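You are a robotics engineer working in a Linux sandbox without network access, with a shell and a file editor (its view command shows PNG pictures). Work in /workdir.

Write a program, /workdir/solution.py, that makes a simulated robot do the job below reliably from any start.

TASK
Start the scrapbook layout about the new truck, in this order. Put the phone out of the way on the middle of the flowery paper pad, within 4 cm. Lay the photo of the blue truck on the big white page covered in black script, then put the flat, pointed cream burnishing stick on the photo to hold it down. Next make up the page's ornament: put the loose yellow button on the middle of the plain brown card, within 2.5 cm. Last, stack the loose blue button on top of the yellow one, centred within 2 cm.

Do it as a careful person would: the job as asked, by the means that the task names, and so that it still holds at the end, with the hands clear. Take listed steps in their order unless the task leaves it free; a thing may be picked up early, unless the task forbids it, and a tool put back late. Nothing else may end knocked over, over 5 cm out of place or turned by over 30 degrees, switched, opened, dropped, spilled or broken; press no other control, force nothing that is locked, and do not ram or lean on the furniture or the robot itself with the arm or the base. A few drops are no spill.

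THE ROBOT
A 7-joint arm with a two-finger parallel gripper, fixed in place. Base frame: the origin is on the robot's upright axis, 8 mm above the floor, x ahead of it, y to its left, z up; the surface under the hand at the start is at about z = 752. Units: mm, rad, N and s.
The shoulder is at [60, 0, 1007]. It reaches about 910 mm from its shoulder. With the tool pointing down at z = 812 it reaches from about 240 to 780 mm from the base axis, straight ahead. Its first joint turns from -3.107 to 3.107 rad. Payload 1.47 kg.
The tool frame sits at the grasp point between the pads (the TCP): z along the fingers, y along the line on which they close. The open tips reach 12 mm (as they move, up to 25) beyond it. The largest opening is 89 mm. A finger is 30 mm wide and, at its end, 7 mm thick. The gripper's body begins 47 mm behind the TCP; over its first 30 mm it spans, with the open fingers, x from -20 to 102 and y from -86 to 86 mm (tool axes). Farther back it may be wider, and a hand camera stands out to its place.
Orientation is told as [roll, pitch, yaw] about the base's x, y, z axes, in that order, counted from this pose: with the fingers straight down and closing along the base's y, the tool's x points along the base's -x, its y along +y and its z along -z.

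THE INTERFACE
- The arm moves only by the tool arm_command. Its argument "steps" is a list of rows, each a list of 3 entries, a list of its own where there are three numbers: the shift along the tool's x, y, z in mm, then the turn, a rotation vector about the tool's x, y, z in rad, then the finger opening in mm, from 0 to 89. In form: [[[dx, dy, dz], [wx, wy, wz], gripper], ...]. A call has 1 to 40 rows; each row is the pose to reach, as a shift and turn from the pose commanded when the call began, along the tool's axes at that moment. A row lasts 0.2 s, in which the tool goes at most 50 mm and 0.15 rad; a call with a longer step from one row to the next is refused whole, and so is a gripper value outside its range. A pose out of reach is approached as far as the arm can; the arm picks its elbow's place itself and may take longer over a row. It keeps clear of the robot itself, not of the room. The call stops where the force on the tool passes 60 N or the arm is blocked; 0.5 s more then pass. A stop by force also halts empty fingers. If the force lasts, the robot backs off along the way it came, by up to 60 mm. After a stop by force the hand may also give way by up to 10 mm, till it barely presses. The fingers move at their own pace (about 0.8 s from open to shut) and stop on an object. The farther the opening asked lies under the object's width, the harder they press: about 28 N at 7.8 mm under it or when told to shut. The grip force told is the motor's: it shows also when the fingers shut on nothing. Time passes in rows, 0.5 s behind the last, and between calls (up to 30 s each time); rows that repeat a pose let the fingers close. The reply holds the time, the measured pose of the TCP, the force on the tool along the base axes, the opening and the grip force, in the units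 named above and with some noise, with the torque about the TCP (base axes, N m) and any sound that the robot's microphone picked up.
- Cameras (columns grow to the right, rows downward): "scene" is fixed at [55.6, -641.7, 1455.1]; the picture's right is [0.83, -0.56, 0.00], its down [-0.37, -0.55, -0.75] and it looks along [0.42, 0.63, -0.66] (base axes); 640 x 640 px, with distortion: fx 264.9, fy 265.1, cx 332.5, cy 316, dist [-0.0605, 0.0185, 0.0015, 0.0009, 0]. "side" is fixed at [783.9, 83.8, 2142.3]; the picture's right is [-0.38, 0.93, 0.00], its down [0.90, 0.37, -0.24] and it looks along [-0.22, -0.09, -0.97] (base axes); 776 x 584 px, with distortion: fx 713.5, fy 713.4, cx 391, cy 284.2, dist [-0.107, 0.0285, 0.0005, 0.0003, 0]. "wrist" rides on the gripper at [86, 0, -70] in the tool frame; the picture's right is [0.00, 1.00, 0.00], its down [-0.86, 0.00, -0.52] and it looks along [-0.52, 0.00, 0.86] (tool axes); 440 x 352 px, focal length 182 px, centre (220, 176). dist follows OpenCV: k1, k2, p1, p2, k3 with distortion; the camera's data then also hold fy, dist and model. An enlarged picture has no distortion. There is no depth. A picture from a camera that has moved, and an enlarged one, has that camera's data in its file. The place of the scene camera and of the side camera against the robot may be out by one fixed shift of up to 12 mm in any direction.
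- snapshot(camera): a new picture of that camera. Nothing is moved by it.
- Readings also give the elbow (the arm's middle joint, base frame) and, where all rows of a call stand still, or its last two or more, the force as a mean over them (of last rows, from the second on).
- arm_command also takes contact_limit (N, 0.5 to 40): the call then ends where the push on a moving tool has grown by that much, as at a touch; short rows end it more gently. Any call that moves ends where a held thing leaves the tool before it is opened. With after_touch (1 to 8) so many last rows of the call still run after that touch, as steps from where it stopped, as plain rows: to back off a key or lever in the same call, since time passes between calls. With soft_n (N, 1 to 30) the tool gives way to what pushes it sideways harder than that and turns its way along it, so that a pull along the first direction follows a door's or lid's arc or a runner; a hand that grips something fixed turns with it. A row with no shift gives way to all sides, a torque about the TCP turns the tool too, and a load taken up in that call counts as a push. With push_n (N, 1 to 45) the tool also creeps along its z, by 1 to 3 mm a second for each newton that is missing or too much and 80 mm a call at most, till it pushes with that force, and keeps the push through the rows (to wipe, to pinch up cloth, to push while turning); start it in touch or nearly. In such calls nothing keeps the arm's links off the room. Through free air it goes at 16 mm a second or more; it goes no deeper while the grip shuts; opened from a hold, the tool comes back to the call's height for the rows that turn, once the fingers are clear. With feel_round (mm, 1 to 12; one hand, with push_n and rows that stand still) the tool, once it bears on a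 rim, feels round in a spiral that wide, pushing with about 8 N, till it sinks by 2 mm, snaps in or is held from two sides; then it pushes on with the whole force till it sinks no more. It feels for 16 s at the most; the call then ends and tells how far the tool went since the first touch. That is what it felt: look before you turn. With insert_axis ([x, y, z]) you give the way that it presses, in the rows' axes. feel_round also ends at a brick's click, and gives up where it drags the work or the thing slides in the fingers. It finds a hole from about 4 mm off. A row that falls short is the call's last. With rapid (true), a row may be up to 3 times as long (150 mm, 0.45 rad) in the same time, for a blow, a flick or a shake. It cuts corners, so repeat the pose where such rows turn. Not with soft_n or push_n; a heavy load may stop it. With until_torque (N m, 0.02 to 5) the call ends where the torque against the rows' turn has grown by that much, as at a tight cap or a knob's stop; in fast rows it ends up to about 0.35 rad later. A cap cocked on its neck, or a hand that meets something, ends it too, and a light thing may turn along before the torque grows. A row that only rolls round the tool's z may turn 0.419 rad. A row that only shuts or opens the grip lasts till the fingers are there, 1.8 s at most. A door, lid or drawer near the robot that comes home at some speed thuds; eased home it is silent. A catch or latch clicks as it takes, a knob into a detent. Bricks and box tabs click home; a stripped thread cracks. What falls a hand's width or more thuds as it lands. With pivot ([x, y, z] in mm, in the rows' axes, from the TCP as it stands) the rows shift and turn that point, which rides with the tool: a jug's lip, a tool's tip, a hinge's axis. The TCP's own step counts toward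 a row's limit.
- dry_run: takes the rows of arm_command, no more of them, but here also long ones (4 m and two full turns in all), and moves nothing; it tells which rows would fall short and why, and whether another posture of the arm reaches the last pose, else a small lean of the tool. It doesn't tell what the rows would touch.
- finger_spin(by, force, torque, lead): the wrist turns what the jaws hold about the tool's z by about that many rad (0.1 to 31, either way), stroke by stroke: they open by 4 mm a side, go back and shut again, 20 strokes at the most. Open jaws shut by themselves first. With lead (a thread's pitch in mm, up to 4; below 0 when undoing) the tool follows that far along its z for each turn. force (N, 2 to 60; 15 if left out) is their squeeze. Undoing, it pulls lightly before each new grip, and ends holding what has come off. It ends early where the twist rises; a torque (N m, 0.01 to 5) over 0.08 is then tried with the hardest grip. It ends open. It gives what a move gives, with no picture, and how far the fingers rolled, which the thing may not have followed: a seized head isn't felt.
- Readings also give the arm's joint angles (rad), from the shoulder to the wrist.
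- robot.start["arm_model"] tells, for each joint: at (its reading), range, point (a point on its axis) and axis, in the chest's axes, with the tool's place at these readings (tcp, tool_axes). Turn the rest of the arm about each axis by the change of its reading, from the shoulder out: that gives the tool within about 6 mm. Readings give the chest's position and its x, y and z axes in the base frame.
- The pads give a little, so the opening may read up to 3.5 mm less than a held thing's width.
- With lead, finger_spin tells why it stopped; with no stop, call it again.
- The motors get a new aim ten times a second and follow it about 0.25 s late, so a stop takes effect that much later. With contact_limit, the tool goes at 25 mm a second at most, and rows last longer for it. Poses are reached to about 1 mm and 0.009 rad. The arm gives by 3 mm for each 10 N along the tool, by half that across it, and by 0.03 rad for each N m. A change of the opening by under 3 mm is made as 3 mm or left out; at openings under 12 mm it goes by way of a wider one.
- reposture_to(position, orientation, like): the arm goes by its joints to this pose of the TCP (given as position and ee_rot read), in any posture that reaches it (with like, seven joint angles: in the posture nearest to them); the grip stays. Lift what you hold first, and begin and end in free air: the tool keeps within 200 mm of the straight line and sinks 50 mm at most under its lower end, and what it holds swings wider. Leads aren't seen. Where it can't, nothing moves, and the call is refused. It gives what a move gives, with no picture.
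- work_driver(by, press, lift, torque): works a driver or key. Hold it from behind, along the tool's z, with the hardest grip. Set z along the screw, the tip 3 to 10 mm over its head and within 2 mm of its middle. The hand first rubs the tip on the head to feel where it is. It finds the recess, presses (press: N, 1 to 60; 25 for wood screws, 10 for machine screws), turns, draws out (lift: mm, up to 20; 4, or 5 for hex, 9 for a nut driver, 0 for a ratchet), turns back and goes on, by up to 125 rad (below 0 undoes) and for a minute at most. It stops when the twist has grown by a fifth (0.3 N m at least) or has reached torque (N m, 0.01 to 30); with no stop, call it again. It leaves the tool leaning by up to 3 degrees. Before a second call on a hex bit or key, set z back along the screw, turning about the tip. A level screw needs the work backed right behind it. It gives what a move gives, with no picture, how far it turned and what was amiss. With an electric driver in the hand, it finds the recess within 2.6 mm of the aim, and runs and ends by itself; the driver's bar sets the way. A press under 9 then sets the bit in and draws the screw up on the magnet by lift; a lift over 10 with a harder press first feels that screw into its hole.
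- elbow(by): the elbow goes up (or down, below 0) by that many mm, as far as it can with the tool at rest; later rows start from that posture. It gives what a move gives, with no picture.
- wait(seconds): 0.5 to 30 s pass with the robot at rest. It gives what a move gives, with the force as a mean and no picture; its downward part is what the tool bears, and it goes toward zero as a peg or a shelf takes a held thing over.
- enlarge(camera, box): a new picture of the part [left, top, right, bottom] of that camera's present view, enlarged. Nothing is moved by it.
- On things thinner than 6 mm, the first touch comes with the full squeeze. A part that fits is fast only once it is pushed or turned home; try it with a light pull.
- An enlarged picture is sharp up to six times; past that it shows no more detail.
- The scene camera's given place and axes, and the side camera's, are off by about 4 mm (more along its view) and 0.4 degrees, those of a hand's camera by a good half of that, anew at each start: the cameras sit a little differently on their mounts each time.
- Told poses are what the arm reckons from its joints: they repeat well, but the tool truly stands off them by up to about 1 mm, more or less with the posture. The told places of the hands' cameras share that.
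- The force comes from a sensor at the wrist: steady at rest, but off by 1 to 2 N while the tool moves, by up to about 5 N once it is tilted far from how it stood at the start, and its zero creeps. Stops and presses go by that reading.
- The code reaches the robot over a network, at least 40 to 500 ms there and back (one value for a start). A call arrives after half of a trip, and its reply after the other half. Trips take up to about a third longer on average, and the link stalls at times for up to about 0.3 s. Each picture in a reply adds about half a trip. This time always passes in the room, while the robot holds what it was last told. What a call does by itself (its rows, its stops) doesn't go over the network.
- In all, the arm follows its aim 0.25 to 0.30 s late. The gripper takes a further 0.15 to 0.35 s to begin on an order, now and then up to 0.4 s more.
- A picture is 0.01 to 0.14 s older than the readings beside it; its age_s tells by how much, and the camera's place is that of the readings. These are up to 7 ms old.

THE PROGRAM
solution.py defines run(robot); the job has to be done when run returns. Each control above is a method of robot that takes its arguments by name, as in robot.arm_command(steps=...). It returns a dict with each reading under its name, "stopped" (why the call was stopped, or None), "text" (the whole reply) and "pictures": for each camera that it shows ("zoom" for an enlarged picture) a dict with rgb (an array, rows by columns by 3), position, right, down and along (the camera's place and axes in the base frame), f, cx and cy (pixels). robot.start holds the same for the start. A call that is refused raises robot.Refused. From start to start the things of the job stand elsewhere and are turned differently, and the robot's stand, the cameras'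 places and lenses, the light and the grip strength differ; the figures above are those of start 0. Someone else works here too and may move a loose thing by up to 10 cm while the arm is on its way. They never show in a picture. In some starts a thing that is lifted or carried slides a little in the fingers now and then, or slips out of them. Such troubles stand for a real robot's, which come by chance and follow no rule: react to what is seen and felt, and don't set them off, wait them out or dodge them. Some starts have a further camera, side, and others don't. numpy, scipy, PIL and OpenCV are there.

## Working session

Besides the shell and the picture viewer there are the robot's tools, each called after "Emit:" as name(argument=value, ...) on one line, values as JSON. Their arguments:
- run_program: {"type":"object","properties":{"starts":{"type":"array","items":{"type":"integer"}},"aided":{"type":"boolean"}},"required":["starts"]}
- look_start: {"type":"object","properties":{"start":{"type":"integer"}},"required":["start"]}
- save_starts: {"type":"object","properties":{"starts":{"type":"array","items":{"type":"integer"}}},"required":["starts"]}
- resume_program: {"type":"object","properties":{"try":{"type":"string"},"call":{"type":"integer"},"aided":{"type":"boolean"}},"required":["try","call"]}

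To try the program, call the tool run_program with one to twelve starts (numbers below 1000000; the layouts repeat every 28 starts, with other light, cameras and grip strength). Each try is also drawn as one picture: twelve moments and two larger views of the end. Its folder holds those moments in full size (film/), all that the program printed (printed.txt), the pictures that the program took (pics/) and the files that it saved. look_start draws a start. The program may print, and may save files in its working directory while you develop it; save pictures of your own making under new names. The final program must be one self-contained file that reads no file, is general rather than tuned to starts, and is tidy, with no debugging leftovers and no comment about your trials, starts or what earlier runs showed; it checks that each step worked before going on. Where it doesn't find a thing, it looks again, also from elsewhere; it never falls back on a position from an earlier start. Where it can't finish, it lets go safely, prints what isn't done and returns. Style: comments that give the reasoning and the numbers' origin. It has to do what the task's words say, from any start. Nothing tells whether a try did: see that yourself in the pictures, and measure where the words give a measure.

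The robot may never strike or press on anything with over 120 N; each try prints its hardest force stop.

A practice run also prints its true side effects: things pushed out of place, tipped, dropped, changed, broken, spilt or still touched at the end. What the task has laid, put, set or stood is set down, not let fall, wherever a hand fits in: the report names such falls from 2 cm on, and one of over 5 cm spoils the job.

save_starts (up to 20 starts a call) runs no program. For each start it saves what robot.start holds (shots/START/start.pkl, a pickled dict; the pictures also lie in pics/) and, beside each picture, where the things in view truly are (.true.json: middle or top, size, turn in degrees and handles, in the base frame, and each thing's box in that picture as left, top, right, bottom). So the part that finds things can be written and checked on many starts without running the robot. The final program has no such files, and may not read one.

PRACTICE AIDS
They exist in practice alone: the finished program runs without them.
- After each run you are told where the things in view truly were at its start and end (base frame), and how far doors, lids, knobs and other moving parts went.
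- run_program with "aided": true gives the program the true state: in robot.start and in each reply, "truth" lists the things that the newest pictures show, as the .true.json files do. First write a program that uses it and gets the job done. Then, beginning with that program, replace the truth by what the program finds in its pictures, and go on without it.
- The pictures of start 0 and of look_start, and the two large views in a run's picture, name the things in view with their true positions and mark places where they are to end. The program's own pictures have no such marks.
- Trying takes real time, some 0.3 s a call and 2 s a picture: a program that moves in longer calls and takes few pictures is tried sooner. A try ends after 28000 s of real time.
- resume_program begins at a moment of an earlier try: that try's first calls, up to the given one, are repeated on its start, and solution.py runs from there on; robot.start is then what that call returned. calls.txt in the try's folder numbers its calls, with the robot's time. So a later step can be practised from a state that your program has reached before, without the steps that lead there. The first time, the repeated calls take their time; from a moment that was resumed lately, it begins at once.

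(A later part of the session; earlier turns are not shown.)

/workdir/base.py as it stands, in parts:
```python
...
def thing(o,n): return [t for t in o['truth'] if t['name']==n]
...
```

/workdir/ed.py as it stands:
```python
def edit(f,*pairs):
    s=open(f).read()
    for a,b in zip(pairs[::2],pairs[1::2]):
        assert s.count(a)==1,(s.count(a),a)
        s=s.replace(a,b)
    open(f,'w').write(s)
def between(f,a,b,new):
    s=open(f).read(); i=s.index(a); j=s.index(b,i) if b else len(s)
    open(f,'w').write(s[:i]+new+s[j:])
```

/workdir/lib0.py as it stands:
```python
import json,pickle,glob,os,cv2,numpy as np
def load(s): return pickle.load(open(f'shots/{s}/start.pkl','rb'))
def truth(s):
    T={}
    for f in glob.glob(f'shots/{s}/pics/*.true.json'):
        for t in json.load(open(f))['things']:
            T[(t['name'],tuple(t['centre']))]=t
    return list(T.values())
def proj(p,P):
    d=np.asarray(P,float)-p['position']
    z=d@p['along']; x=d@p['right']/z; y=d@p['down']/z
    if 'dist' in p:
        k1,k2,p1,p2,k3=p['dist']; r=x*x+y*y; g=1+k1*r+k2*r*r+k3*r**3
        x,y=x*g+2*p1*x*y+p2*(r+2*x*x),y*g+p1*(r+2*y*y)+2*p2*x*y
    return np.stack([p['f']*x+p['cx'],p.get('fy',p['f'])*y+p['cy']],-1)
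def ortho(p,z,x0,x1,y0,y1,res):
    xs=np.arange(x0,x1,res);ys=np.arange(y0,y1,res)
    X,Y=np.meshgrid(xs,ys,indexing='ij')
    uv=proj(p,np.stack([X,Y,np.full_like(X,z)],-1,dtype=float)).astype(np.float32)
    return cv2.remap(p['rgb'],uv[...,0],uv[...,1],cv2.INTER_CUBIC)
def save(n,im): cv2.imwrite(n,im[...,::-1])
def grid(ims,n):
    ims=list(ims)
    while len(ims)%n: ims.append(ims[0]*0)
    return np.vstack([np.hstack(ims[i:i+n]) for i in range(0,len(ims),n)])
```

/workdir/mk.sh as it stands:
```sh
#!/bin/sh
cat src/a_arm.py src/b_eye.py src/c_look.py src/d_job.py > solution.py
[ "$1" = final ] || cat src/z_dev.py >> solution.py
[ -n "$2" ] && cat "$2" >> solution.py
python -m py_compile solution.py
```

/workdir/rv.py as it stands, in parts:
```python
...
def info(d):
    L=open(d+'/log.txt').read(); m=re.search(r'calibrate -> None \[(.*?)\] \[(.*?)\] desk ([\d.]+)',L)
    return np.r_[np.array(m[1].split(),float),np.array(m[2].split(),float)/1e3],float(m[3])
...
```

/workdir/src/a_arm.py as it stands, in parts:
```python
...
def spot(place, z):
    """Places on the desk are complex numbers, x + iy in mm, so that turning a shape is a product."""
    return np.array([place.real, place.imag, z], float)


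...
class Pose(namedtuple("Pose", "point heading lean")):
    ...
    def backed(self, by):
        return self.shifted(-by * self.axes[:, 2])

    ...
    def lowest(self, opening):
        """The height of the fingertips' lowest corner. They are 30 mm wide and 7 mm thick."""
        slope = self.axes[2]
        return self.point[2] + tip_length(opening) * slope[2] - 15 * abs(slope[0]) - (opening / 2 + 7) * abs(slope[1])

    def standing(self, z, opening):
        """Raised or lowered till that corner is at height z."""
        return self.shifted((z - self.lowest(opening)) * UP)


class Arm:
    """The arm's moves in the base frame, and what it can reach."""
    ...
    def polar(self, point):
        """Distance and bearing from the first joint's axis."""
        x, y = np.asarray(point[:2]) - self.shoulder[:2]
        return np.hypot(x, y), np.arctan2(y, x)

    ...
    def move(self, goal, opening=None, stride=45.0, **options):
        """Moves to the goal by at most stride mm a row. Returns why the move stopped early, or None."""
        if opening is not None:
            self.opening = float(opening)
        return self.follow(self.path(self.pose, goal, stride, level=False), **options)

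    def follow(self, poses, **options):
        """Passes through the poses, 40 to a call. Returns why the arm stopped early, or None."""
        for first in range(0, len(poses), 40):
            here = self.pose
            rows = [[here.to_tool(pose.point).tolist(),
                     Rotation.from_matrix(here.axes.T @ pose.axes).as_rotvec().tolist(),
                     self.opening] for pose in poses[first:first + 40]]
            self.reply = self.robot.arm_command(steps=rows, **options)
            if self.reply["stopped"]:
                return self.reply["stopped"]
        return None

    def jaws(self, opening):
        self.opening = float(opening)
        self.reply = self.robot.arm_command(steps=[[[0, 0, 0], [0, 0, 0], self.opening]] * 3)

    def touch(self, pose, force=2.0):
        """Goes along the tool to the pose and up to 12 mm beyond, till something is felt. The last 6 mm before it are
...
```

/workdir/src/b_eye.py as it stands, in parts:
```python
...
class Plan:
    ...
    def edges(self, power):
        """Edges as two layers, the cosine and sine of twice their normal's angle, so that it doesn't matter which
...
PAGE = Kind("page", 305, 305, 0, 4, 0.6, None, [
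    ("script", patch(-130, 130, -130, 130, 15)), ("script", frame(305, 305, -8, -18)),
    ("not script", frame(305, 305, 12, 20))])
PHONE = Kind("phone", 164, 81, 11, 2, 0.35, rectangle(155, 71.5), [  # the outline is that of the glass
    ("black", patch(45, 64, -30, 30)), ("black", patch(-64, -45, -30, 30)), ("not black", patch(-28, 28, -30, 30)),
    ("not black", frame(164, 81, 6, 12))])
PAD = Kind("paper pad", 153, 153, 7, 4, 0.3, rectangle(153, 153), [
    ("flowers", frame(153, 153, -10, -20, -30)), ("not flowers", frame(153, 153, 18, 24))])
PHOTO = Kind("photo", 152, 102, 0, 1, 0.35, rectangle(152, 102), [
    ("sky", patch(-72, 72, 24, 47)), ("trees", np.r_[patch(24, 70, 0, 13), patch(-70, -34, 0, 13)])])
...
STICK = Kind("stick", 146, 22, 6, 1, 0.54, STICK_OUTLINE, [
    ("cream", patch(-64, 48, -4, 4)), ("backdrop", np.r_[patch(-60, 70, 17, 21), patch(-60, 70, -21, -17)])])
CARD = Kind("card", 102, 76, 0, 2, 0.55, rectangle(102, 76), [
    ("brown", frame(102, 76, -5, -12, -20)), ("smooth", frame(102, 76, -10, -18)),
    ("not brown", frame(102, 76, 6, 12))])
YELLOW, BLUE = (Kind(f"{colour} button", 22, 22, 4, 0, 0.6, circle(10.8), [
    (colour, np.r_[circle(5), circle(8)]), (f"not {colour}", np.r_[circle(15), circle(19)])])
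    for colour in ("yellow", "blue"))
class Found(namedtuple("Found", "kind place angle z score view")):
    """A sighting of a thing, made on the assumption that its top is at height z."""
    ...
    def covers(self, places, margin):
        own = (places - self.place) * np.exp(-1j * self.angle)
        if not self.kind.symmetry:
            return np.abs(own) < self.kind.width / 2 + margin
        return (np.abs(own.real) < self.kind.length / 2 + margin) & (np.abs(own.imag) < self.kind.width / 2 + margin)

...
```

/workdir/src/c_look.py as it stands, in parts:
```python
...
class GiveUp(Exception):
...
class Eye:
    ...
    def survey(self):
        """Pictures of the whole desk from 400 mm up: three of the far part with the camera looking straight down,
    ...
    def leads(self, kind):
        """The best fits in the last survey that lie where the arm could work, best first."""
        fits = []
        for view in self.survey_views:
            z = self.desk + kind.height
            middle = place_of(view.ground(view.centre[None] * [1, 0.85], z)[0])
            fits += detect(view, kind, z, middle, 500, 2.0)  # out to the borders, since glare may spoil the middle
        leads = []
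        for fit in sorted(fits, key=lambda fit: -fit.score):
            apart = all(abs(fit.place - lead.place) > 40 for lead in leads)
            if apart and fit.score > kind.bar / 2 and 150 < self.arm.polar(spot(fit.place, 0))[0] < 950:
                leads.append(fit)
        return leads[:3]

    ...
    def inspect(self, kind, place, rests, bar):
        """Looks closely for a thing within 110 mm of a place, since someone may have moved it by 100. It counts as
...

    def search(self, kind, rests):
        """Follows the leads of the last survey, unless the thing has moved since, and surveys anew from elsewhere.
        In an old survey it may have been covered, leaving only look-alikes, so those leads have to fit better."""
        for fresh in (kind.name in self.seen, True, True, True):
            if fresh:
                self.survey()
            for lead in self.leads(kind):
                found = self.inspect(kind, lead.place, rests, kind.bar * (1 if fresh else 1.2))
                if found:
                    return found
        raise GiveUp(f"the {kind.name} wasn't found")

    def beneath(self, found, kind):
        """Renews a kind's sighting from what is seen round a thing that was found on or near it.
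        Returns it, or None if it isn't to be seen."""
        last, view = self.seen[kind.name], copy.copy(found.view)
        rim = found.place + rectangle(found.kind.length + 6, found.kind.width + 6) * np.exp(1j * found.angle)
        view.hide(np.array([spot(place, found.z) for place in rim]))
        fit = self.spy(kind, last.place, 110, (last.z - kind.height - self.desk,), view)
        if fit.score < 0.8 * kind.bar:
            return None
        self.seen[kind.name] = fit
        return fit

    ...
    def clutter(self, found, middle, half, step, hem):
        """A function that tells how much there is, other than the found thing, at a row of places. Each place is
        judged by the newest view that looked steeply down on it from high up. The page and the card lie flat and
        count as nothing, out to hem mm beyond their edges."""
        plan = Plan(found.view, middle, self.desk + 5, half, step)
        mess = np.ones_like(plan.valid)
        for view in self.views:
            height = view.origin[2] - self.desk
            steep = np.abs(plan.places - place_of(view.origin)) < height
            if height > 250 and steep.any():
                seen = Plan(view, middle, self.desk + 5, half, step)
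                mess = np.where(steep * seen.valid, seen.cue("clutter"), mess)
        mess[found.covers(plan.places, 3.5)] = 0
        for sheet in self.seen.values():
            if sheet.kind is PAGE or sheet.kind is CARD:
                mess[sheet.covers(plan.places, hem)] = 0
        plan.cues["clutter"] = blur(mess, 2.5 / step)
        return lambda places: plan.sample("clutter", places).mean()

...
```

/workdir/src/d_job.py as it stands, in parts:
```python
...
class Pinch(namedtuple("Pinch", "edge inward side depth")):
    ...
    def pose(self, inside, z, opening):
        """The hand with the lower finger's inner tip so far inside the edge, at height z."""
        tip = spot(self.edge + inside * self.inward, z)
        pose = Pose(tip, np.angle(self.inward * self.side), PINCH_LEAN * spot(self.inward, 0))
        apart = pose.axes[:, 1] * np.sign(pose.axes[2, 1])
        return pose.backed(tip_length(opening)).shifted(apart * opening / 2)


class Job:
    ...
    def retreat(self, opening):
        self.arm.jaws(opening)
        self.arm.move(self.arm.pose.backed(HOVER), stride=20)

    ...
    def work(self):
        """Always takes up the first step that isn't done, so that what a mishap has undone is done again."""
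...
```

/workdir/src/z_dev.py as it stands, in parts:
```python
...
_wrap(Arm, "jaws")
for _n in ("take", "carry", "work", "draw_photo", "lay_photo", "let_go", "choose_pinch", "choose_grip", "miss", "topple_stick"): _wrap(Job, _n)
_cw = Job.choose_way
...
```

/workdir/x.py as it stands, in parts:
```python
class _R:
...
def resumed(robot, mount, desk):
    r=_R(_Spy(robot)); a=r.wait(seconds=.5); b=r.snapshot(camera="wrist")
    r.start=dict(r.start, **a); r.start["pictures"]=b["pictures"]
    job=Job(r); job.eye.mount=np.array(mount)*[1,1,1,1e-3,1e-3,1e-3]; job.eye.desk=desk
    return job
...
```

```bash
cd /workdir && tail -9 runs/040_start60/log.txt | cut -c1-200; awk '/^#10[4-9] /||/^#1[1-9][0-9] /||/^#20[0-6] /' runs/040_start79/log.txt | grep -vE " carry | jaws |choose_grip| way | take " | cut -c1-150 | head -90; grep -n -i -E "force|stop" runs/040_start79/calls.txt | cut -c1-200 | head -30
```

```text
#71 spy page 422,-249 110 [0.0]  -> <page 427.7,-246.2 a88 z763.5 s0.91> 
#71 leads stick -> [<stick 610.2,395.8 a539 z769.5 s0.40> <stick -135.6,31.6 a339 z769.5 s0.36> <stick 403.5,540.9 a358 z769.5 s0.36>] 
#73 spy stick 610,396 110 [0] -> <stick 617.2,396.6 a179 z769.5 s0.38> 
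#75 spy stick 610,396 110 [0] -> <stick 611.7,400.3 a178 z769.5 s0.53> 
#77 spy stick 612,400 110 [0] -> <stick 616.8,396.0 a179 z769.5 s0.35> 
#79 jaws 89.0 -> None 
#80 MOVE P(-86,261,1041.7 h2.08 l-0.10,0.17) None err 55.0 [-0.244, 0.963, 2.505, 2.627, -0.616, 1.223, 0.539] 88.8
#80 let_go -> None 
#80 cpu 54
#104    truth button [792.0, 62.0, 767.0] 42.0 0
#105    truth button [319.0, 252.0, 768.0] 86.0 0
#106    truth button [273.0, 256.0, 769.0] 92.0 0
#107 spy yellow button 274,256 6 [12.3] -> <yellow button 273.8,259.2 a0 z771.0 s0.10> 
#107 in_hand yellow button [-8.4 1.0 21.8] -> None 
#107 spy card 297,284 110 [0.0]  -> <card 297.1,284.9 a4 z754.8 s0.66> 
#108    truth button [296.0, 283.0, 768.0] 92.0 0
#109    truth button [297.0, 284.0, 763.0] 92.0 0
#110    truth button [297.0, 284.0, 757.0] 92.0 0
#110 touch P(301,290,781.2 h0.87 l0.06,0.07) -> None at P(301,290,781.9 h0.87 l0.06,0.07) low 755.4 w 21.9
#113 spy yellow button 298,285 6 [0.7] -> <yellow button 297.2,285.5 a0 z759.4 s0.62> 
#113 in_hand yellow button [-8.4 1.0 21.8] -> [-8.3 -0.1 21.8] 
#117 spy yellow button 298,285 110 [0] -> <yellow button 295.7,284.7 a0 z758.8 s0.96> 
#117 spy card 297,285 110 [0.0]  -> <card 297.7,284.4 a4 z754.8 s0.95> 
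#117 leads blue button -> [<blue button 533.1,125.0 a0 z758.8 s0.81> <blue button 455.2,70.0 a0 z758.8 s0.50>] 
#119 spy blue button 533,125 110 [0] -> <blue button 533.0,125.5 a0 z758.8 s0.97> 
#122 spy blue button 533,126 15 [0.0] -> <blue button 533.6,125.7 a0 z758.8 s0.95> 
#124 touch P(534,126,779.0 h0.26 l0.00,0.00) -> None at P(533,125,778.9 h0.26 l0.00,0.00) low 754.5 w 37.6
#127    truth button [533.0, 125.0, 767.0] -39.0 0
#128    truth button [273.0, 257.0, 757.0] -12.0 1
#130 let_go -> None 
#133 spy blue button 274,258 110 [0] -> <blue button 273.1,256.7 a0 z758.8 s0.97> 
#133 spy yellow button 296,285 110 [0.0]  -> <yellow button 295.8,284.5 a0 z758.8 s0.97> 
#136 spy blue button 273,257 15 [0.0] -> <blue button 273.4,256.8 a0 z758.8 s0.88> 
#138 touch P(273,257,779.0 h0.00 l0.00,0.00) -> None at P(274,257,782.4 h0.00 l-0.00,-0.00) low 758.0 w 37.6
#140 miss P(273,257,779.9 h0.00 l0.00,0.00) 38 -> None 
#143 spy blue button 273,257 110 [0] -> <blue button 273.6,257.1 a0 z758.8 s0.97> 
#143 spy yellow button 296,284 110 [0.0]  -> <yellow button 296.0,284.7 a0 z758.8 s0.97> 
#146 spy blue button 274,257 15 [0.0] -> <blue button 273.6,256.8 a0 z758.8 s0.88> 
#148 touch P(283,257,779.0 h0.00 l0.00,0.00) -> None at P(284,257,782.5 h0.01 l0.01,-0.01) low 758.0 w 38.1
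#150 miss P(283,257,779.9 h0.00 l0.00,0.00) 38 -> None 
#153 spy blue button 274,257 110 [0] -> <blue button 273.4,256.8 a0 z758.8 s0.97> 
#153 spy yellow button 296,285 110 [0.0]  -> <yellow button 295.7,284.4 a0 z758.8 s0.97> 
#156 spy blue button 273,257 15 [0.0] -> <blue button 273.3,256.9 a0 z758.8 s0.96> 
#158 touch P(281,252,779.0 h5.76 l0.00,0.00) -> None at P(282,253,782.2 h-0.53 l-0.00,0.00) low 757.9 w 38.1
#160 miss P(281,252,779.9 h5.76 l0.00,0.00) 38 -> None 
#163 spy blue button 273,257 110 [0] -> <blue button 273.8,257.1 a0 z758.8 s0.97> 
#163 spy yellow button 296,284 110 [0.0]  -> <yellow button 296.4,285.0 a0 z758.8 s0.97> 
#166 spy blue button 274,257 15 [0.0] -> <blue button 273.3,257.1 a0 z758.8 s0.97> 
#168 touch P(273,257,779.0 h5.76 l0.00,0.00) -> None at P(273,258,782.0 h-0.53 l0.00,0.00) low 757.7 w 38.4
#170    truth button [277.0, 262.0, 756.0] -11.0 1
#171    truth button [299.0, 287.0, 757.0] 93.0 0
#171    truth kraft card [300.0, 287.0, 755.0]  
#171    truth button [280.0, 267.0, 757.0] -13.0 0
#172 miss P(273,257,779.9 h5.76 l0.00,0.00) 38 -> None 
#175 spy blue button 274,257 110 [0] -> <blue button 280.3,267.6 a0 z758.8 s0.97> 
#177 spy blue button 280,268 110 [0] -> <blue button 280.2,267.1 a0 z758.8 s0.97> 
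#177 spy yellow button 296,285 110 [0.0]  -> <yellow button 298.3,286.4 a0 z758.8 s0.96> 
#180 spy blue button 280,267 15 [0.0] -> <blue button 280.4,267.3 a0 z758.8 s0.97> 
#182 touch P(280,267,779.0 h0.26 l0.00,0.00) -> None at P(281,268,782.3 h0.26 l-0.00,0.01) low 757.8 w 37.6
#184 miss P(280,267,779.9 h0.26 l0.00,0.00) 38 -> None 
#187 spy blue button 280,267 110 [0] -> <blue button 280.2,267.6 a0 z758.8 s0.97> 
#187 spy yellow button 298,286 110 [0.0]  -> <yellow button 298.2,286.8 a0 z758.8 s0.96> 
#190 spy blue button 280,268 15 [0.0] -> <blue button 280.1,267.2 a0 z758.8 s0.94> 
#192 touch P(285,275,779.0 h1.05 l0.00,0.00) -> None at P(285,276,779.9 h1.04 l0.00,0.00) low 755.6 w 37.6
#194    truth button [294.0, 291.0, 757.0] 87.0 0
#194    truth kraft card [303.0, 285.0, 755.0]  
#195    truth button [281.0, 267.0, 768.0] -14.0 0
#196    truth button [275.0, 260.0, 772.0] -23.0 0
#197 spy blue button 275,260 6 [16.1] -> <blue button 276.8,261.1 a0 z774.9 s0.00> 
#197 in_hand blue button [-8.6 0.2 21.3] -> None 
#197 spy yellow button 298,287 110 [0.0]  -> <yellow button 294.1,291.6 a0 z758.8 s0.95> 
#198    truth button [295.0, 291.0, 771.0] -23.0 0
#199    truth button [294.0, 290.0, 766.0] -23.0 0
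#200    truth button [294.0, 291.0, 760.0] -23.0 0
#200 touch P(300,298,784.1 h0.87 l0.00,0.00) -> None at P(300,298,784.0 h0.87 l0.00,0.00) low 758.8 w 21.6
#203 spy blue button 294,292 6 [3.9] -> <blue button 294.4,291.7 a0 z762.7 s0.22> 
#203 in_hand blue button [-8.6 0.2 21.3] -> [-8.6 0.1 21.3] 
```

```bash
cd /workdir && sed -n '1,2p;169,173p;193,197p' runs/040_start79/calls.txt | cut -c1-260; grep -E "^#(16[89]|17[0-2]|19[2-5]) " runs/040_start79/log.txt | cut -c1-220; ls runs/040_start79/pics | grep png | tr '\n' ' '
```

```text
1 1.0 s arm_command
2 4.6 s reposture_to
169 452.0 s arm_command
170 453.7 s arm_command
171 455.6 s arm_command
172 457.3 s arm_command
173 459.0 s arm_command
193 508.9 s arm_command
194 511.2 s arm_command
195 512.5 s arm_command
196 513.9 s arm_command
197 514.3 s snapshot
#168 touch P(273,257,779.0 h5.76 l0.00,0.00) -> None at P(273,258,782.0 h-0.53 l0.00,0.00) low 757.7 w 38.4
#170    truth button [277.0, 262.0, 756.0] -11.0 1
#170 jaws 18.5 -> None 
#171    truth button [299.0, 287.0, 757.0] 93.0 0
#171    truth kraft card [300.0, 287.0, 755.0]  
#171    truth button [280.0, 267.0, 757.0] -13.0 0
#171 jaws 38 -> None 
#172 miss P(273,257,779.9 h5.76 l0.00,0.00) 38 -> None 
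#172 take <blue button 273.8,257.1 a0 z758.8 s0.97> G(P(274,257,779.9 h5.76 l0.00,0.00) c0.21) -> None 
#172 carry <blue button 273.8,257.1 a0 z758.8 s0.97> <yellow button 296.4,285.0 a0 z758.8 s0.97> [0] -> None 
#192 touch P(285,275,779.0 h1.05 l0.00,0.00) -> None at P(285,276,779.9 h1.04 l0.00,0.00) low 755.6 w 37.6
#194    truth button [294.0, 291.0, 757.0] 87.0 0
#194    truth kraft card [303.0, 285.0, 755.0]  
#194 jaws 18.5 -> None 
#194 take <blue button 280.2,267.6 a0 z758.8 s0.97> G(P(285,275,779.9 h1.05 l0.00,0.00) c0.35) -> <blue button 280.3,267.7 a0 z759.6 s0.94> 
#195    truth button [281.0, 267.0, 768.0] -14.0 0
#195 way blue button 13 15
000_scene.png 000_side.png 000_wrist.png 003_wrist.png 006_wrist.png 009_wrist.png 011_wrist.png 014_wrist.png 016_wrist.png 019_zoom.png 021_zoom.png 025_zoom.png 029_zoom.png 032_zoom.png 037_zoom.png 040_zoom.png 044_zoom.png 064_zoom.png 067_zoom.png 069_zoom.png 073_zoom.png 094_zoom.png 097_zoom.png 101_zoom.png 118_zoom.png 121_zoom.png 123_zoom.png 126_zoom.png 136_zoom.png 142_zoom.png 147_zoom.png 149_zoom.png 152_zoom.png 165_zoom.png 168_zoom.png 176_zoom.png 179_zoom.png 187_zoom.png 191_zoom.png 198_zoom.png 202_zoom.png 211_zoom.png 213_zoom.png 217_zoom.png 224_zoom.png 228_zoom.png 235_wrist.png 241_zoom.png 246_zoom.png 248_zoom.png 250_zoom.png 252_zoom.png 254_zoom.png 
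```

```bash
cd /workdir && cat > x1.py <<'E'

def run(robot):
    r=_R(robot); arm=Arm(r)
    def show(n): print(n, arm.reply["stopped"], arm.reply["contact_force"], arm.width, round(arm.pose.lowest(arm.width),1))
    show("start"); felt=arm.pose.lowest(38)
    arm.move(arm.pose.standing(felt - 0.3, 22), stride=3); show("lower")
    arm.jaws(18.5); show("shut")
    arm.jaws(38); show("open")
    arm.move(arm.pose.backed(55), stride=20); show("up")
E
cat exp_arm.py x1.py > x.py; ./mk.sh dev x.py
```

```text
(no output)
```

Emit:
resume_program(try="040_start79", call=168, aided=true)

```text
start 79: the program ran to its end; ended at 459 s after 4 calls; force stops 0; side effects: button blue tipped; picture: runs/041_start79/film.png
truly, at the start (base frame, mm): phone middle [477.0, -271.0, 760.0], turned -51.0 degrees; paper pad middle [722.0, 262.0, 758.0], turned 176.0 degrees; truck photo middle [402.0, 77.0, 766.0], its own corners [[326.0, 127.0, 765.0], [326.0, 26.0, 765.0], [479.0, 26.0, 765.0], [478.0, 128.0, 765.0]], 100% lying open; script scrapbook page middle [438.0, -164.0, 755.0], its own corners [[281.0, -16.0, 755.0], [290.0, -321.0, 755.0], [595.0, -312.0, 755.0], [585.0, -7.0, 755.0]], 100% lying open; paper burnisher middle [209.0, 276.0, 757.0], turned 90.0 degrees; button middle [793.0, 62.0, 756.0], turned 42.0 degrees; kraft card middle [297.0, 284.0, 755.0], its own corners [[244.0, 318.0, 755.0], [249.0, 242.0, 755.0], [351.0, 250.0, 755.0], [345.0, 326.0, 755.0]], 100% lying open; button middle [533.0, 125.0, 756.0], turned -39.0 degrees; embossing crank middle [483.0, 448.0, 878.0], turned to 0.0 degrees (shut 0.0, open 1440.0); road trip stamp middle [243.0, 459.0, 767.0], turned -82.0 degrees; pink dotted paper middle [461.0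, 257.0, 755.0], its own corners [[375.0, 323.0, 755.0], [395.0, 172.0, 755.0], [546.0, 192.0, 755.0], [527.0, 343.0, 755.0]], 100% lying open; green sprig paper middle [467.0, 265.0, 755.0], its own corners [[387.0, 338.0, 755.0], [394.0, 186.0, 755.0], [546.0, 193.0, 755.0], [540.0, 345.0, 755.0]], 100% lying open; yellow check paper middle [472.0, 274.0, 755.0], its own corners [[400.0, 353.0, 755.0], [393.0, 201.0, 755.0], [545.0, 194.0, 755.0], [552.0, 346.0, 755.0]], 100% lying open; love it stamp middle [241.0, 521.0, 767.0], turned -88.0 degrees; embossing folder's lid middle [374.0, 551.0, 792.0], turned to -0.0 degrees (shut 0.0, open 110.0); embossing folder middle [378.0, 551.0, 787.0], slid to 0.0 (shut 0.0, open 200.0)
truly, at the end (base frame, mm): phone middle [721.0, 261.0, 767.0], turned -68.0 degrees; paper pad middle [722.0, 262.0, 758.0], turned 176.0 degrees; truck photo middle [439.0, -172.0, 755.0], its own corners [[362.0, -123.0, 755.0], [364.0, -224.0, 755.0], [516.0, -221.0, 755.0], [514.0, -119.0, 755.0]], 100% lying open; script scrapbook page middle [438.0, -167.0, 755.0], its own corners [[278.0, -22.0, 755.0], [293.0, -326.0, 755.0], [597.0, -312.0, 755.0], [583.0, -7.0, 755.0]], 100% lying open; paper burnisher middle [440.0, -170.0, 758.0], turned -22.0 degrees; button middle [299.0, 286.0, 757.0], turned 92.0 degrees; kraft card middle [299.0, 285.0, 755.0], its own corners [[245.0, 319.0, 755.0], [251.0, 243.0, 755.0], [352.0, 251.0, 755.0], [347.0, 327.0, 755.0]], 100% lying open; button middle [276.0, 261.0, 763.0], turned -16.0 degrees; pink dotted paper middle [461.0, 257.0, 755.0], its own corners [[375.0, 323.0, 755.0], [395.0, 172.0, 755.0], [546.0, 192.0, 755.0], [527.0, 343.0, 755.0]], 100% lying open; green sprig paper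 middle [467.0, 265.0, 755.0], its own corners [[387.0, 338.0, 755.0], [394.0, 186.0, 755.0], [546.0, 193.0, 755.0], [540.0, 345.0, 755.0]], 100% lying open; road trip stamp middle [243.0, 459.0, 767.0], turned -82.0 degrees; yellow check paper middle [472.0, 274.0, 755.0], its own corners [[400.0, 353.0, 755.0], [393.0, 201.0, 755.0], [545.0, 194.0, 755.0], [552.0, 346.0, 755.0]], 100% lying open; eraser middle [402.0, 77.0, 760.0], turned 1.0 degrees; love it stamp middle [241.0, 521.0, 767.0], turned -88.0 degrees; embossing crank middle [483.0, 448.0, 878.0], turned to 0.0 degrees (shut 0.0, open 1440.0); embossing folder's lid middle [374.0, 551.0, 792.0], turned to -0.0 degrees (shut 0.0, open 110.0)
truly, parts that move: embossing crank turns from 0 (shut) to 1440 (open) degrees: 0 at the start, 0 to 0 on the way, 0 at the end; embossing folder's lid turns from 0 (shut) to 110 (open) degrees: -0 at the start, -0 to -0 on the way, -0 at the end; embossing folder slides from 0 (shut) to 200 (open) mm: 0 at the start, 0 to 0 on the way, 0 at the end; paper pad's cover turns from 0 (shut) to 180 (open) degrees: -0 at the start, -0 to -0 on the way, -0 at the end; punch lever turns from 0 (shut) to 12 (open) degrees: -0 at the start, -0 to -0 on the way, -0 at the end
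start stopped in row 7: the force on the tool changed by as much as was asked; the commanded pose now lies on the row's line, as far along as the tool got [-0.1, 0.1, 0.8] 38.4 757.4
lower None [0.2, 0.1, 0.0] 88.7 769.6
shut None [0.4, 1.4, 2.7] 18.0 757.7
open None [0.1, 0.3, 0.0] 38.1 758.2
up None [0.2, 0.2, -0.1] 38.1 812.9
```

```bash
cd /workdir && sed -i 's/arm=Arm(r)$/arm=Arm(r); arm.opening=38.0/' x1.py && cat exp_arm.py x1.py > x.py; ./mk.sh dev x.py; cat > t32.py <<'E'
import glob,re,collections,numpy as np
S=collections.defaultdict(list)
for d in sorted(glob.glob('runs/0[234]*')):
    try: L=open(d+'/log.txt').read()
    except: continue
    m=re.search(r'desk ([\d.]+)',L)
    if not m: continue
    z=float(m[1]); k=None
    for l in L.splitlines():
        m=re.search(r'choose_grip <(\w+)',l)
        if m: k=m[1]
        m=re.search(r' touch .* low ([\d.]+) w ([\d.]+)',l)
        if m and k: S[k].append((round(float(m[1])-z,1),d[5:].replace('_start','s'))); k=None
for k,v in S.items(): v.sort(); print(k,len(v),np.percentile([a for a,_ in v],[0,10,50,90]).round(1),v[-9:])
E
python t32.py
```

```text
phone 60 [-1.3 -0.5  0.7 13.7] [(13.4, '036s51'), (13.6, '036s51'), (13.7, '036s51'), (13.8, '036s43'), (13.9, '036s43'), (14.0, '036s43'), (14.0, '036s51'), (14.1, '036s43'), (14.6, '033s25')]
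stick 57 [-1.5 -0.9  0.  10.9] [(10.3, '033s24'), (10.7, '033s24'), (10.9, '033s24'), (10.9, '033s24'), (11.0, '033s24'), (11.1, '033s24'), (11.4, '033s22'), (11.6, '033s22'), (11.7, '033s22')]
yellow 54 [-1.8 -1.   0.   0.8] [(0.6, '033s27'), (0.7, '036s42'), (0.8, '031s11'), (0.8, '033s25'), (1.2, '040s71'), (1.6, '036s42'), (16.2, '036s32'), (16.4, '036s32'), (16.5, '036s32')]
blue 49 [-1.6 -0.7  0.   2.2] [(1.8, '036s42'), (1.9, '036s42'), (2.0, '036s42'), (2.0, '039s70'), (2.9, '040s79'), (3.0, '040s79'), (3.1, '040s79'), (3.2, '040s79'), (3.2, '040s79')]
```

Emit:
resume_program(try="040_start79", call=168, aided=true)

```text
start 79: the program ran to its end; ended at 457 s after 4 calls; force stops 1, the hardest at 100 N; side effects: none; picture: runs/042_start79/film.png
truly, at the start (base frame, mm): phone middle [477.0, -271.0, 760.0], turned -51.0 degrees; paper pad middle [722.0, 262.0, 758.0], turned 176.0 degrees; truck photo middle [402.0, 77.0, 766.0], its own corners [[326.0, 127.0, 765.0], [326.0, 26.0, 765.0], [479.0, 26.0, 765.0], [478.0, 128.0, 765.0]], 100% lying open; script scrapbook page middle [438.0, -164.0, 755.0], its own corners [[281.0, -16.0, 755.0], [290.0, -321.0, 755.0], [595.0, -312.0, 755.0], [585.0, -7.0, 755.0]], 100% lying open; paper burnisher middle [209.0, 276.0, 757.0], turned 90.0 degrees; button middle [793.0, 62.0, 756.0], turned 42.0 degrees; kraft card middle [297.0, 284.0, 755.0], its own corners [[244.0, 318.0, 755.0], [249.0, 242.0, 755.0], [351.0, 250.0, 755.0], [345.0, 326.0, 755.0]], 100% lying open; button middle [533.0, 125.0, 756.0], turned -39.0 degrees; embossing crank middle [483.0, 448.0, 878.0], turned to 0.0 degrees (shut 0.0, open 1440.0); road trip stamp middle [243.0, 459.0, 767.0], turned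 -82.0 degrees; pink dotted paper middle [461.0, 257.0, 755.0], its own corners [[375.0, 323.0, 755.0], [395.0, 172.0, 755.0], [546.0, 192.0, 755.0], [527.0, 343.0, 755.0]], 100% lying open; green sprig paper middle [467.0, 265.0, 755.0], its own corners [[387.0, 338.0, 755.0], [394.0, 186.0, 755.0], [546.0, 193.0, 755.0], [540.0, 345.0, 755.0]], 100% lying open; yellow check paper middle [472.0, 274.0, 755.0], its own corners [[400.0, 353.0, 755.0], [393.0, 201.0, 755.0], [545.0, 194.0, 755.0], [552.0, 346.0, 755.0]], 100% lying open; love it stamp middle [241.0, 521.0, 767.0], turned -88.0 degrees; embossing folder's lid middle [374.0, 551.0, 792.0], turned to -0.0 degrees (shut 0.0, open 110.0); embossing folder middle [378.0, 551.0, 787.0], slid to 0.0 (shut 0.0, open 200.0)
truly, at the end (base frame, mm): phone middle [721.0, 261.0, 767.0], turned -68.0 degrees; paper pad middle [722.0, 262.0, 758.0], turned 176.0 degrees; truck photo middle [439.0, -172.0, 755.0], its own corners [[362.0, -123.0, 755.0], [364.0, -224.0, 755.0], [516.0, -221.0, 755.0], [514.0, -119.0, 755.0]], 100% lying open; script scrapbook page middle [438.0, -167.0, 755.0], its own corners [[278.0, -22.0, 755.0], [293.0, -326.0, 755.0], [597.0, -312.0, 755.0], [583.0, -7.0, 755.0]], 100% lying open; paper burnisher middle [440.0, -170.0, 758.0], turned -22.0 degrees; button middle [300.0, 286.0, 757.0], turned 91.0 degrees; kraft card middle [301.0, 288.0, 755.0], its own corners [[247.0, 322.0, 755.0], [253.0, 246.0, 755.0], [354.0, 254.0, 755.0], [348.0, 330.0, 755.0]], 100% lying open; button middle [280.0, 265.0, 757.0], turned -14.0 degrees; pink dotted paper middle [461.0, 257.0, 755.0], its own corners [[375.0, 323.0, 755.0], [395.0, 172.0, 755.0], [546.0, 192.0, 755.0], [527.0, 343.0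, 755.0]], 100% lying open; green sprig paper middle [467.0, 265.0, 755.0], its own corners [[387.0, 338.0, 755.0], [394.0, 186.0, 755.0], [546.0, 193.0, 755.0], [540.0, 345.0, 755.0]], 100% lying open; road trip stamp middle [243.0, 459.0, 767.0], turned -82.0 degrees; yellow check paper middle [472.0, 274.0, 755.0], its own corners [[400.0, 353.0, 755.0], [393.0, 201.0, 755.0], [545.0, 194.0, 755.0], [552.0, 346.0, 755.0]], 100% lying open; eraser middle [402.0, 77.0, 760.0], turned 1.0 degrees; love it stamp middle [241.0, 521.0, 767.0], turned -88.0 degrees; embossing crank middle [483.0, 448.0, 878.0], turned to 0.0 degrees (shut 0.0, open 1440.0); embossing folder's lid middle [374.0, 551.0, 792.0], turned to -0.0 degrees (shut 0.0, open 110.0)
truly, parts that move: embossing crank turns from 0 (shut) to 1440 (open) degrees: 0 at the start, 0 to 0 on the way, 0 at the end; embossing folder's lid turns from 0 (shut) to 110 (open) degrees: -0 at the start, -0 to -0 on the way, -0 at the end; embossing folder slides from 0 (shut) to 200 (open) mm: 0 at the start, 0 to 0 on the way, 0 at the end
start stopped in row 7: the force on the tool changed by as much as was asked; the commanded pose now lies on the row's line, as far along as the tool got [-0.1, 0.1, 0.8] 38.4 757.4
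lower None [-0.1, 0.1, 1.0] 38.4 757.5
shut stopped in row 1: the force on the tool passed its limit at 100 N (the readings are from after the stop); the commanded pose is now the measured one [0.2, 0.0, 0.3] 18.4 757.9
open None [0.1, 0.1, 0.2] 38.4 758.8
up None [0.0, 0.1, 0.1] 38.4 814.4
```

```bash
cd /workdir && python - <<'E'
import json,glob,numpy as np,collections
B=collections.defaultdict(list)
for f in glob.glob('shots/*/pics/*.true.json'):
    T=json.load(open(f)); T=T if isinstance(T,list) else T.get('things',T)
    for t in T:
        if t['name'] in ("phone","paper pad","truck photo","paper burnisher","kraft card","button","script scrapbook page"):
            c=t.get('centre') or t.get('middle'); B[t['name']].append((np.arctan2(c[1],c[0]-60),np.hypot(c[1],c[0]-60)))
for k,v in B.items(): v=np.array(v); print(k,v.min(0).round(2),v.max(0).round(2))
E
cat > e4.py <<'E'
from ed import *
A,B,C,D=('src/'+n+'.py' for n in ('a_arm','b_eye','c_look','d_job'))
edit(A,
'''        """Passes through the poses, 40 to a call. Returns why the arm stopped early, or None."""
        for first in range(0, len(poses), 40):
''','''        """Passes through the poses. Returns why the arm stopped early, or None. A call takes 40 rows; the next one
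        repeats the last of them, so that what the arm has fallen short by doesn't lengthen a full stride."""
        for first in range(0, max(1, len(poses) - 1), 39):
''')
between(C,'    def search(self','    def beneath','''    def search(self, kind, rests):
        """Follows the good leads of the last survey, unless the thing has moved since, then surveys anew from
        elsewhere. As long as the thing may merely have been covered or in glare, a bare pass isn't trusted."""
        for fresh, rigour in ((kind.name in self.seen, 1.1), (True, 1.1), (True, 1), (True, 1)):
            if fresh:
                self.survey()
            for lead in self.leads(kind):
                found = (fresh or lead.score > kind.bar) and self.inspect(kind, lead.place, rests, rigour * kind.bar)
                if found:
                    return found
        raise GiveUp(f"the {kind.name} wasn't found")

''')
edit(C,
'''            if apart and fit.score > kind.bar / 2 and 150 < self.arm.polar(spot(fit.place, 0))[0] < 950:
''','''            radius, bearing = self.arm.polar(spot(fit.place, 0))
            if apart and fit.score > kind.bar / 2 and 150 < radius < 950 and abs(bearing) < 1.9:
''',
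'''        for sheet in self.seen.values():
            if sheet.kind is PAGE or sheet.kind is CARD:
                mess[sheet.covers(plan.places, hem)] = 0
''','''        for thing in sorted(self.seen.values(), key=lambda thing: thing.kind.height):
            if thing.kind is PAGE or thing.kind is CARD:
                mess[thing.covers(plan.places, hem)] = 0
            elif thing.kind.height and thing.kind is not found.kind:
                mess[thing.covers(plan.places, 2)] = 1
''',
'''count as nothing, out to hem mm beyond their edges."""''','''count as nothing, out to hem mm beyond their edges, but for the things that are known to lie on them."""')
edit(D,
'''    def take(self, found, grip):
''','''    def straddles(self, kind, floor):
        """Whether the open fingers, having touched down, reach below a thing's widest part, at half its height. If
        one stands on something, shutting them would wedge them up its round edge with great force. The floor's height
        is known to 2 mm; where that leaves a doubt, the shut fingers feel for the thing's top."""
        arm, low, opening = self.arm, self.arm.pose, self.arm.opening
        felt = low.lowest(opening)
        spare = floor + kind.height / 2 - felt
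        if abs(spare) > 1:
            return spare > 0
        over = low.backed(kind.height + 6)
        arm.move(over)
        arm.jaws(0)
        arm.touch(low.backed(kind.height))
        spare = arm.pose.lowest(0) - kind.height / 2 - felt
        arm.move(over)
        arm.jaws(opening)
        if spare > 0:
            arm.move(low.backed(1), stride=3)
        return spare > 0

    def take(self, found, grip):
''',
'''        if felt > floor + 1 + kind.height / 2:  # a finger stands on something
''','''        if not self.straddles(kind, floor):
''',
'is known to 2 mm; where','is known to about 1 mm; where')
edit('src/z_dev.py','"topple_stick"','"straddles"')
E
python e4.py; ./mk.sh dev; awk 'length>120{print FILENAME": "FNR": "length}' src/[a-d]*.py
```

```text
phone [ -0.97 290.33] [3.9000e-01 7.3841e+02]
paper pad [9.0000e-02 6.2054e+02] [  1.09 816.03]
truck photo [-2.3000e-01  3.4004e+02] [  0.87 488.55]
script scrapbook page [ -0.72 407.42] [4.3000e-01 5.6832e+02]
paper burnisher [-7.0000e-02  2.1845e+02] [  1.1  509.19]
button [ -0.46 329.66] [  0.94 743.62]
kraft card [  0.41 324.23] [  1.37 482.96]  File "/workdir/e4.py", line 64
    ''',
    ^
SyntaxError: unterminated triple-quoted string literal (detected at line 66)
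```

```bash
cd /workdir && python - <<'E'
s=open('e4.py').read()
s=s.replace('''lie on them."""')''','''lie on them."""\'\'\')''').replace("if abs(spare) > 1:","if not -2 < spare < 1:").replace("is known to about 1 mm; where","is known to 1 or 2 mm; where")
open('e4.py','w').write(s)
E
python e4.py; ./mk.sh dev; awk 'length>120{print FILENAME": "FNR": "length}' src/[a-d]*.py; grep calibrate runs/040_start79/log.txt
cat > x1.py <<'E'

def run(robot):
    import re
    job=resumed(robot,MOUNT,DESK); arm,eye=job.arm,job.eye; arm.opening=38.0
    print("on yellow:", job.straddles(BLUE, eye.desk), arm.reply["stopped"])
    job.retreat(38)
    for k,p,a in ((PAGE,438-167j,.05),(PAD,722+262j,0),(PHONE,721+261j,.4),(PHOTO,439-172j,0),(STICK,440-170j,2.76),(CARD,297+284j,.07),(YELLOW,297+284j,0),(BLUE,273+257j,0)):
        eye.seen[k.name]=Found(k,p,a,eye.desk+k.height,1,None)
    _s=Job.straddles
    Job.straddles=lambda self,kind,floor:_s(self,kind,floor-2.3)
    job.work()
    print([t for t in arm.reply["truth"] if t["name"]=="button"])
E
python - <<'E'
from rv import *
m,z=info('runs/040_start79'); open('x.py','w').write(open('exp_arm.py').read()+open('x1.py').read()+f"MOUNT={list(map(float,m*[1,1,1,1e3,1e3,1e3]))}; DESK={z}\n")
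E
./mk.sh dev x.py
```

```text
#26 calibrate -> None [-1.2  0.6 -1.8] [-2.1 -1.3  0.6] desk 754.8
```

Emit:
resume_program(try="040_start79", call=168, aided=true)

```text
start 79: the program crashed; ended at 629 s after 100 calls; force stops 0; side effects: none; picture: runs/043_start79/film.png
truly, at the start (base frame, mm): phone middle [477.0, -271.0, 760.0], turned -51.0 degrees; paper pad middle [722.0, 262.0, 758.0], turned 176.0 degrees; truck photo middle [402.0, 77.0, 766.0], its own corners [[326.0, 127.0, 765.0], [326.0, 26.0, 765.0], [479.0, 26.0, 765.0], [478.0, 128.0, 765.0]], 100% lying open; script scrapbook page middle [438.0, -164.0, 755.0], its own corners [[281.0, -16.0, 755.0], [290.0, -321.0, 755.0], [595.0, -312.0, 755.0], [585.0, -7.0, 755.0]], 100% lying open; paper burnisher middle [209.0, 276.0, 757.0], turned 90.0 degrees; button middle [793.0, 62.0, 756.0], turned 42.0 degrees; kraft card middle [297.0, 284.0, 755.0], its own corners [[244.0, 318.0, 755.0], [249.0, 242.0, 755.0], [351.0, 250.0, 755.0], [345.0, 326.0, 755.0]], 100% lying open; button middle [533.0, 125.0, 756.0], turned -39.0 degrees; embossing crank middle [483.0, 448.0, 878.0], turned to 0.0 degrees (shut 0.0, open 1440.0); road trip stamp middle [243.0, 459.0, 767.0], turned -82.0 degrees; pink dotted paper middle [461.0, 257.0, 755.0], its own corners [[375.0, 323.0, 755.0], [395.0, 172.0, 755.0], [546.0, 192.0, 755.0], [527.0, 343.0, 755.0]], 100% lying open; green sprig paper middle [467.0, 265.0, 755.0], its own corners [[387.0, 338.0, 755.0], [394.0, 186.0, 755.0], [546.0, 193.0, 755.0], [540.0, 345.0, 755.0]], 100% lying open; yellow check paper middle [472.0, 274.0, 755.0], its own corners [[400.0, 353.0, 755.0], [393.0, 201.0, 755.0], [545.0, 194.0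, 755.0], [552.0, 346.0, 755.0]], 100% lying open; love it stamp middle [241.0, 521.0, 767.0], turned -88.0 degrees; embossing folder's lid middle [374.0, 551.0, 792.0], turned to -0.0 degrees (shut 0.0, open 110.0); embossing folder middle [378.0, 551.0, 787.0], slid to 0.0 (shut 0.0, open 200.0)
truly, at the end (base frame, mm): phone middle [721.0, 261.0, 767.0], turned -68.0 degrees; paper pad middle [722.0, 262.0, 758.0], turned 176.0 degrees; truck photo middle [439.0, -172.0, 755.0], its own corners [[362.0, -123.0, 755.0], [364.0, -224.0, 755.0], [516.0, -221.0, 755.0], [514.0, -119.0, 755.0]], 100% lying open; script scrapbook page middle [438.0, -167.0, 755.0], its own corners [[278.0, -22.0, 755.0], [293.0, -326.0, 755.0], [597.0, -312.0, 755.0], [583.0, -7.0, 755.0]], 100% lying open; paper burnisher middle [440.0, -170.0, 758.0], turned -22.0 degrees; button middle [293.0, 288.0, 757.0], turned 93.0 degrees; kraft card middle [294.0, 288.0, 755.0], its own corners [[237.0, 318.0, 755.0], [250.0, 243.0, 755.0], [350.0, 259.0, 755.0], [338.0, 334.0, 755.0]], 100% lying open; button middle [290.0, 281.0, 760.0], turned 15.0 degrees; yellow honeycomb tag middle [361.0, -534.0, 768.0], its own corners [[358.0, -516.0, 767.0], [352.0, -550.0, 768.0], [369.0, -551.0, 768.0], [367.0, -517.0, 767.0]], 100% lying open; orange paper strip middle [358.0, -561.0, 769.0], its own corners [[311.0, -554.0, 769.0], [310.0, -565.0, 769.0], [405.0, -569.0, 768.0], [405.0, -558.0, 768.0]], 100% lying open; floral die cut middle [334.0, -543.0, 768.0], its own corners [[327.0, -521.0, 768.0], [323.0, -563.0, 768.0], [342.0, -565.0, 768.0], [346.0, -523.0, 769.0]], 100% lying open; black paper pennant middle [328.0, -561.0, 769.0], its own corners [[332.0, -547.0, 769.0], [320.0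, -564.0, 769.0], [334.0, -567.0, 769.0], [332.0, -547.0, 769.0]], 100% lying open; narrow paper strip middle [324.0, -540.0, 767.0], its own corners [[275.0, -529.0, 766.0], [274.0, -537.0, 766.0], [373.0, -552.0, 767.0], [374.0, -544.0, 767.0]], 100% lying open; black paper pennant middle [312.0, -558.0, 768.0], its own corners [[316.0, -545.0, 768.0], [304.0, -560.0, 768.0], [318.0, -564.0, 768.0], [316.0, -545.0, 768.0]], 100% lying open; white square card middle [343.0, -581.0, 767.0], its own corners [[307.0, -540.0, 767.0], [302.0, -616.0, 767.0], [378.0, -622.0, 767.0], [383.0, -546.0, 768.0]], 100% lying open; cream paper strip middle [417.0, -528.0, 767.0], its own corners [[341.0, -519.0, 767.0], [340.0, -535.0, 767.0], [493.0, -538.0, 767.0], [493.0, -521.0, 767.0]], 100% lying open
truly, parts that move: embossing crank turns from 0 (shut) to 1440 (open) degrees: 0 at the start, 0 to 0 on the way, 0 at the end; embossing folder's lid turns from 0 (shut) to 110 (open) degrees: -0 at the start, -0 to -0 on the way, -0 at the end; embossing folder slides from 0 (shut) to 200 (open) mm: 0 at the start, 0 to 0 on the way, 0 at the end; punch lever turns from 0 (shut) to 12 (open) degrees: -0 at the start, -0 to -0 on the way, -0 at the end
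on yellow: False None
Traceback (most recent call last):
  File "solution.py", line 1255, in run
    job.work()
    ~~~~~~~~^^
  File "solution.py", line 1192, in g
    r = f(self, *a, **k)
  File "solution.py", line 1136, in work
    self.check(step)
    ~~~~~~~~~~^^^^^^
  File "solution.py", line 1122, in check
    eye.search(step.target, (0,))
    ~~~~~~~~~~^^^^^^^^^^^^^^^^^^^
  File "solution.py", line 731, in search
    raise GiveUp(f"the {kind.name} wasn't found")
<run_path>.GiveUp: the yellow button wasn't found
```

```bash
cd /workdir && grep -E "touch|straddles|choose_grip|miss|MOVE" runs/043_start79/log.txt | cut -c1-200
```

```text
#6 touch P(274,258,785.9 h-0.53 l0.00,0.00) -> None at P(274,258,782.4 h-0.53 l0.00,0.00) low 757.9 w 0.0
#8 straddles blue button 754.8 -> False 
#13 choose_grip <blue button 273.6,257.1 a0 z758.8 s0.97> <yellow button 296.5,284.5 a0 z758.8 s0.96> [0] -> [G(P(274,257,780.0 h0.26 l0.00,0.00) c0.23) 0.6 [296.5 284.5 758.8]] 
#18 touch P(274,257,779.1 h0.26 l0.00,0.00) -> None at P(273,257,779.7 h0.27 l-0.01,0.00) low 755.2 w 38.1
#22 touch P(273,257,783.7 h0.27 l-0.01,0.00) -> None at P(274,258,782.5 h0.27 l-0.01,0.00) low 758.0 w 0.0
#25 straddles blue button 752.5 -> True 
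#44 MOVE P(544,124,1064.8 h0.25 l0.52,0.13) None err 2.6 [-0.023, -0.305, 0.253, 2.278, 0.126, 0.623, -0.091] 88.4
#54 MOVE P(326,-469,978.3 h-1.06 l0.10,-0.17) None err 3.2 [-0.578, 0.087, -0.496, 1.969, 0.052, 0.892, -0.037] 88.4
#97 MOVE P(326,-469,978.3 h-1.06 l0.10,-0.17) None err 2.5 [-0.578, 0.098, -0.489, 1.96, 0.054, 0.899, -0.037] 88.4
```

```bash
cd /workdir && awk '/^#(1[3-9]|[23][0-9]|4[0-4]) /' runs/043_start79/log.txt | grep -vE "choose_grip| carry " | cut -c1-170
```

```text
#13 spy blue button 273,257 110 [0] -> <blue button 273.6,257.1 a0 z758.8 s0.97> 
#13 spy yellow button 297,284 110 [0.0]  -> <yellow button 296.5,284.5 a0 z758.8 s0.96> 
#16 spy blue button 274,257 15 [0.0] -> <blue button 274.0,256.9 a0 z758.8 s0.97> 
#18 touch P(274,257,779.1 h0.26 l0.00,0.00) -> None at P(273,257,779.7 h0.27 l-0.01,0.00) low 755.2 w 38.1
#20 jaws 0 -> None 
#22 touch P(273,257,783.7 h0.27 l-0.01,0.00) -> None at P(274,258,782.5 h0.27 l-0.01,0.00) low 758.0 w 0.0
#24 jaws 38.0 -> None 
#25 straddles blue button 752.5 -> True 
#27    truth button [293.0, 288.0, 757.0] 96.0 0
#27    truth kraft card [294.0, 289.0, 755.0]  
#27 jaws 18.5 -> None 
#27 take <blue button 273.6,257.1 a0 z758.8 s0.97> G(P(274,257,780.0 h0.26 l0.00,0.00) c0.23) -> <blue button 274.3,256.9 a0 z759.2 s0.97> 
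#28    truth button [273.0, 257.0, 768.0] -9.0 0
#28 way blue button 26 27 28 29 29 29
#29    truth button [272.0, 256.0, 786.0] 26.0 0
#30 spy blue button 274,257 6 [29.7] -> <blue button 272.6,258.2 a0 z788.5 s0.18> 
#30 in_hand blue button [0.2 1.0 21.4] -> [0.4 -0.9 21.4] 
#30 spy yellow button 297,284 110 [0.0]  -> <yellow button 292.6,288.8 a0 z758.8 s0.96> 
#31    truth button [290.0, 281.0, 760.0] 15.0 0
#32 jaws 29.9 -> None 
#33 let_go -> None 
#36 spy blue button 293,289 110 [4] -> <blue button 289.1,281.3 a0 z762.8 s0.95> 
#36 spy yellow button 293,289 110 [0.0]  -> <yellow button 294.1,292.4 a0 z758.8 s0.08> 
#38 spy yellow button 293,289 110 [0] -> <yellow button 292.0,288.3 a0 z758.8 s0.19> 
#40 spy yellow button 293,289 110 [0] -> <yellow button 291.5,288.1 a0 z758.8 s0.18> 
#44 MOVE P(544,124,1064.8 h0.25 l0.52,0.13) None err 2.6 [-0.023, -0.305, 0.253, 2.278, 0.126, 0.623, -0.091] 88.4
```

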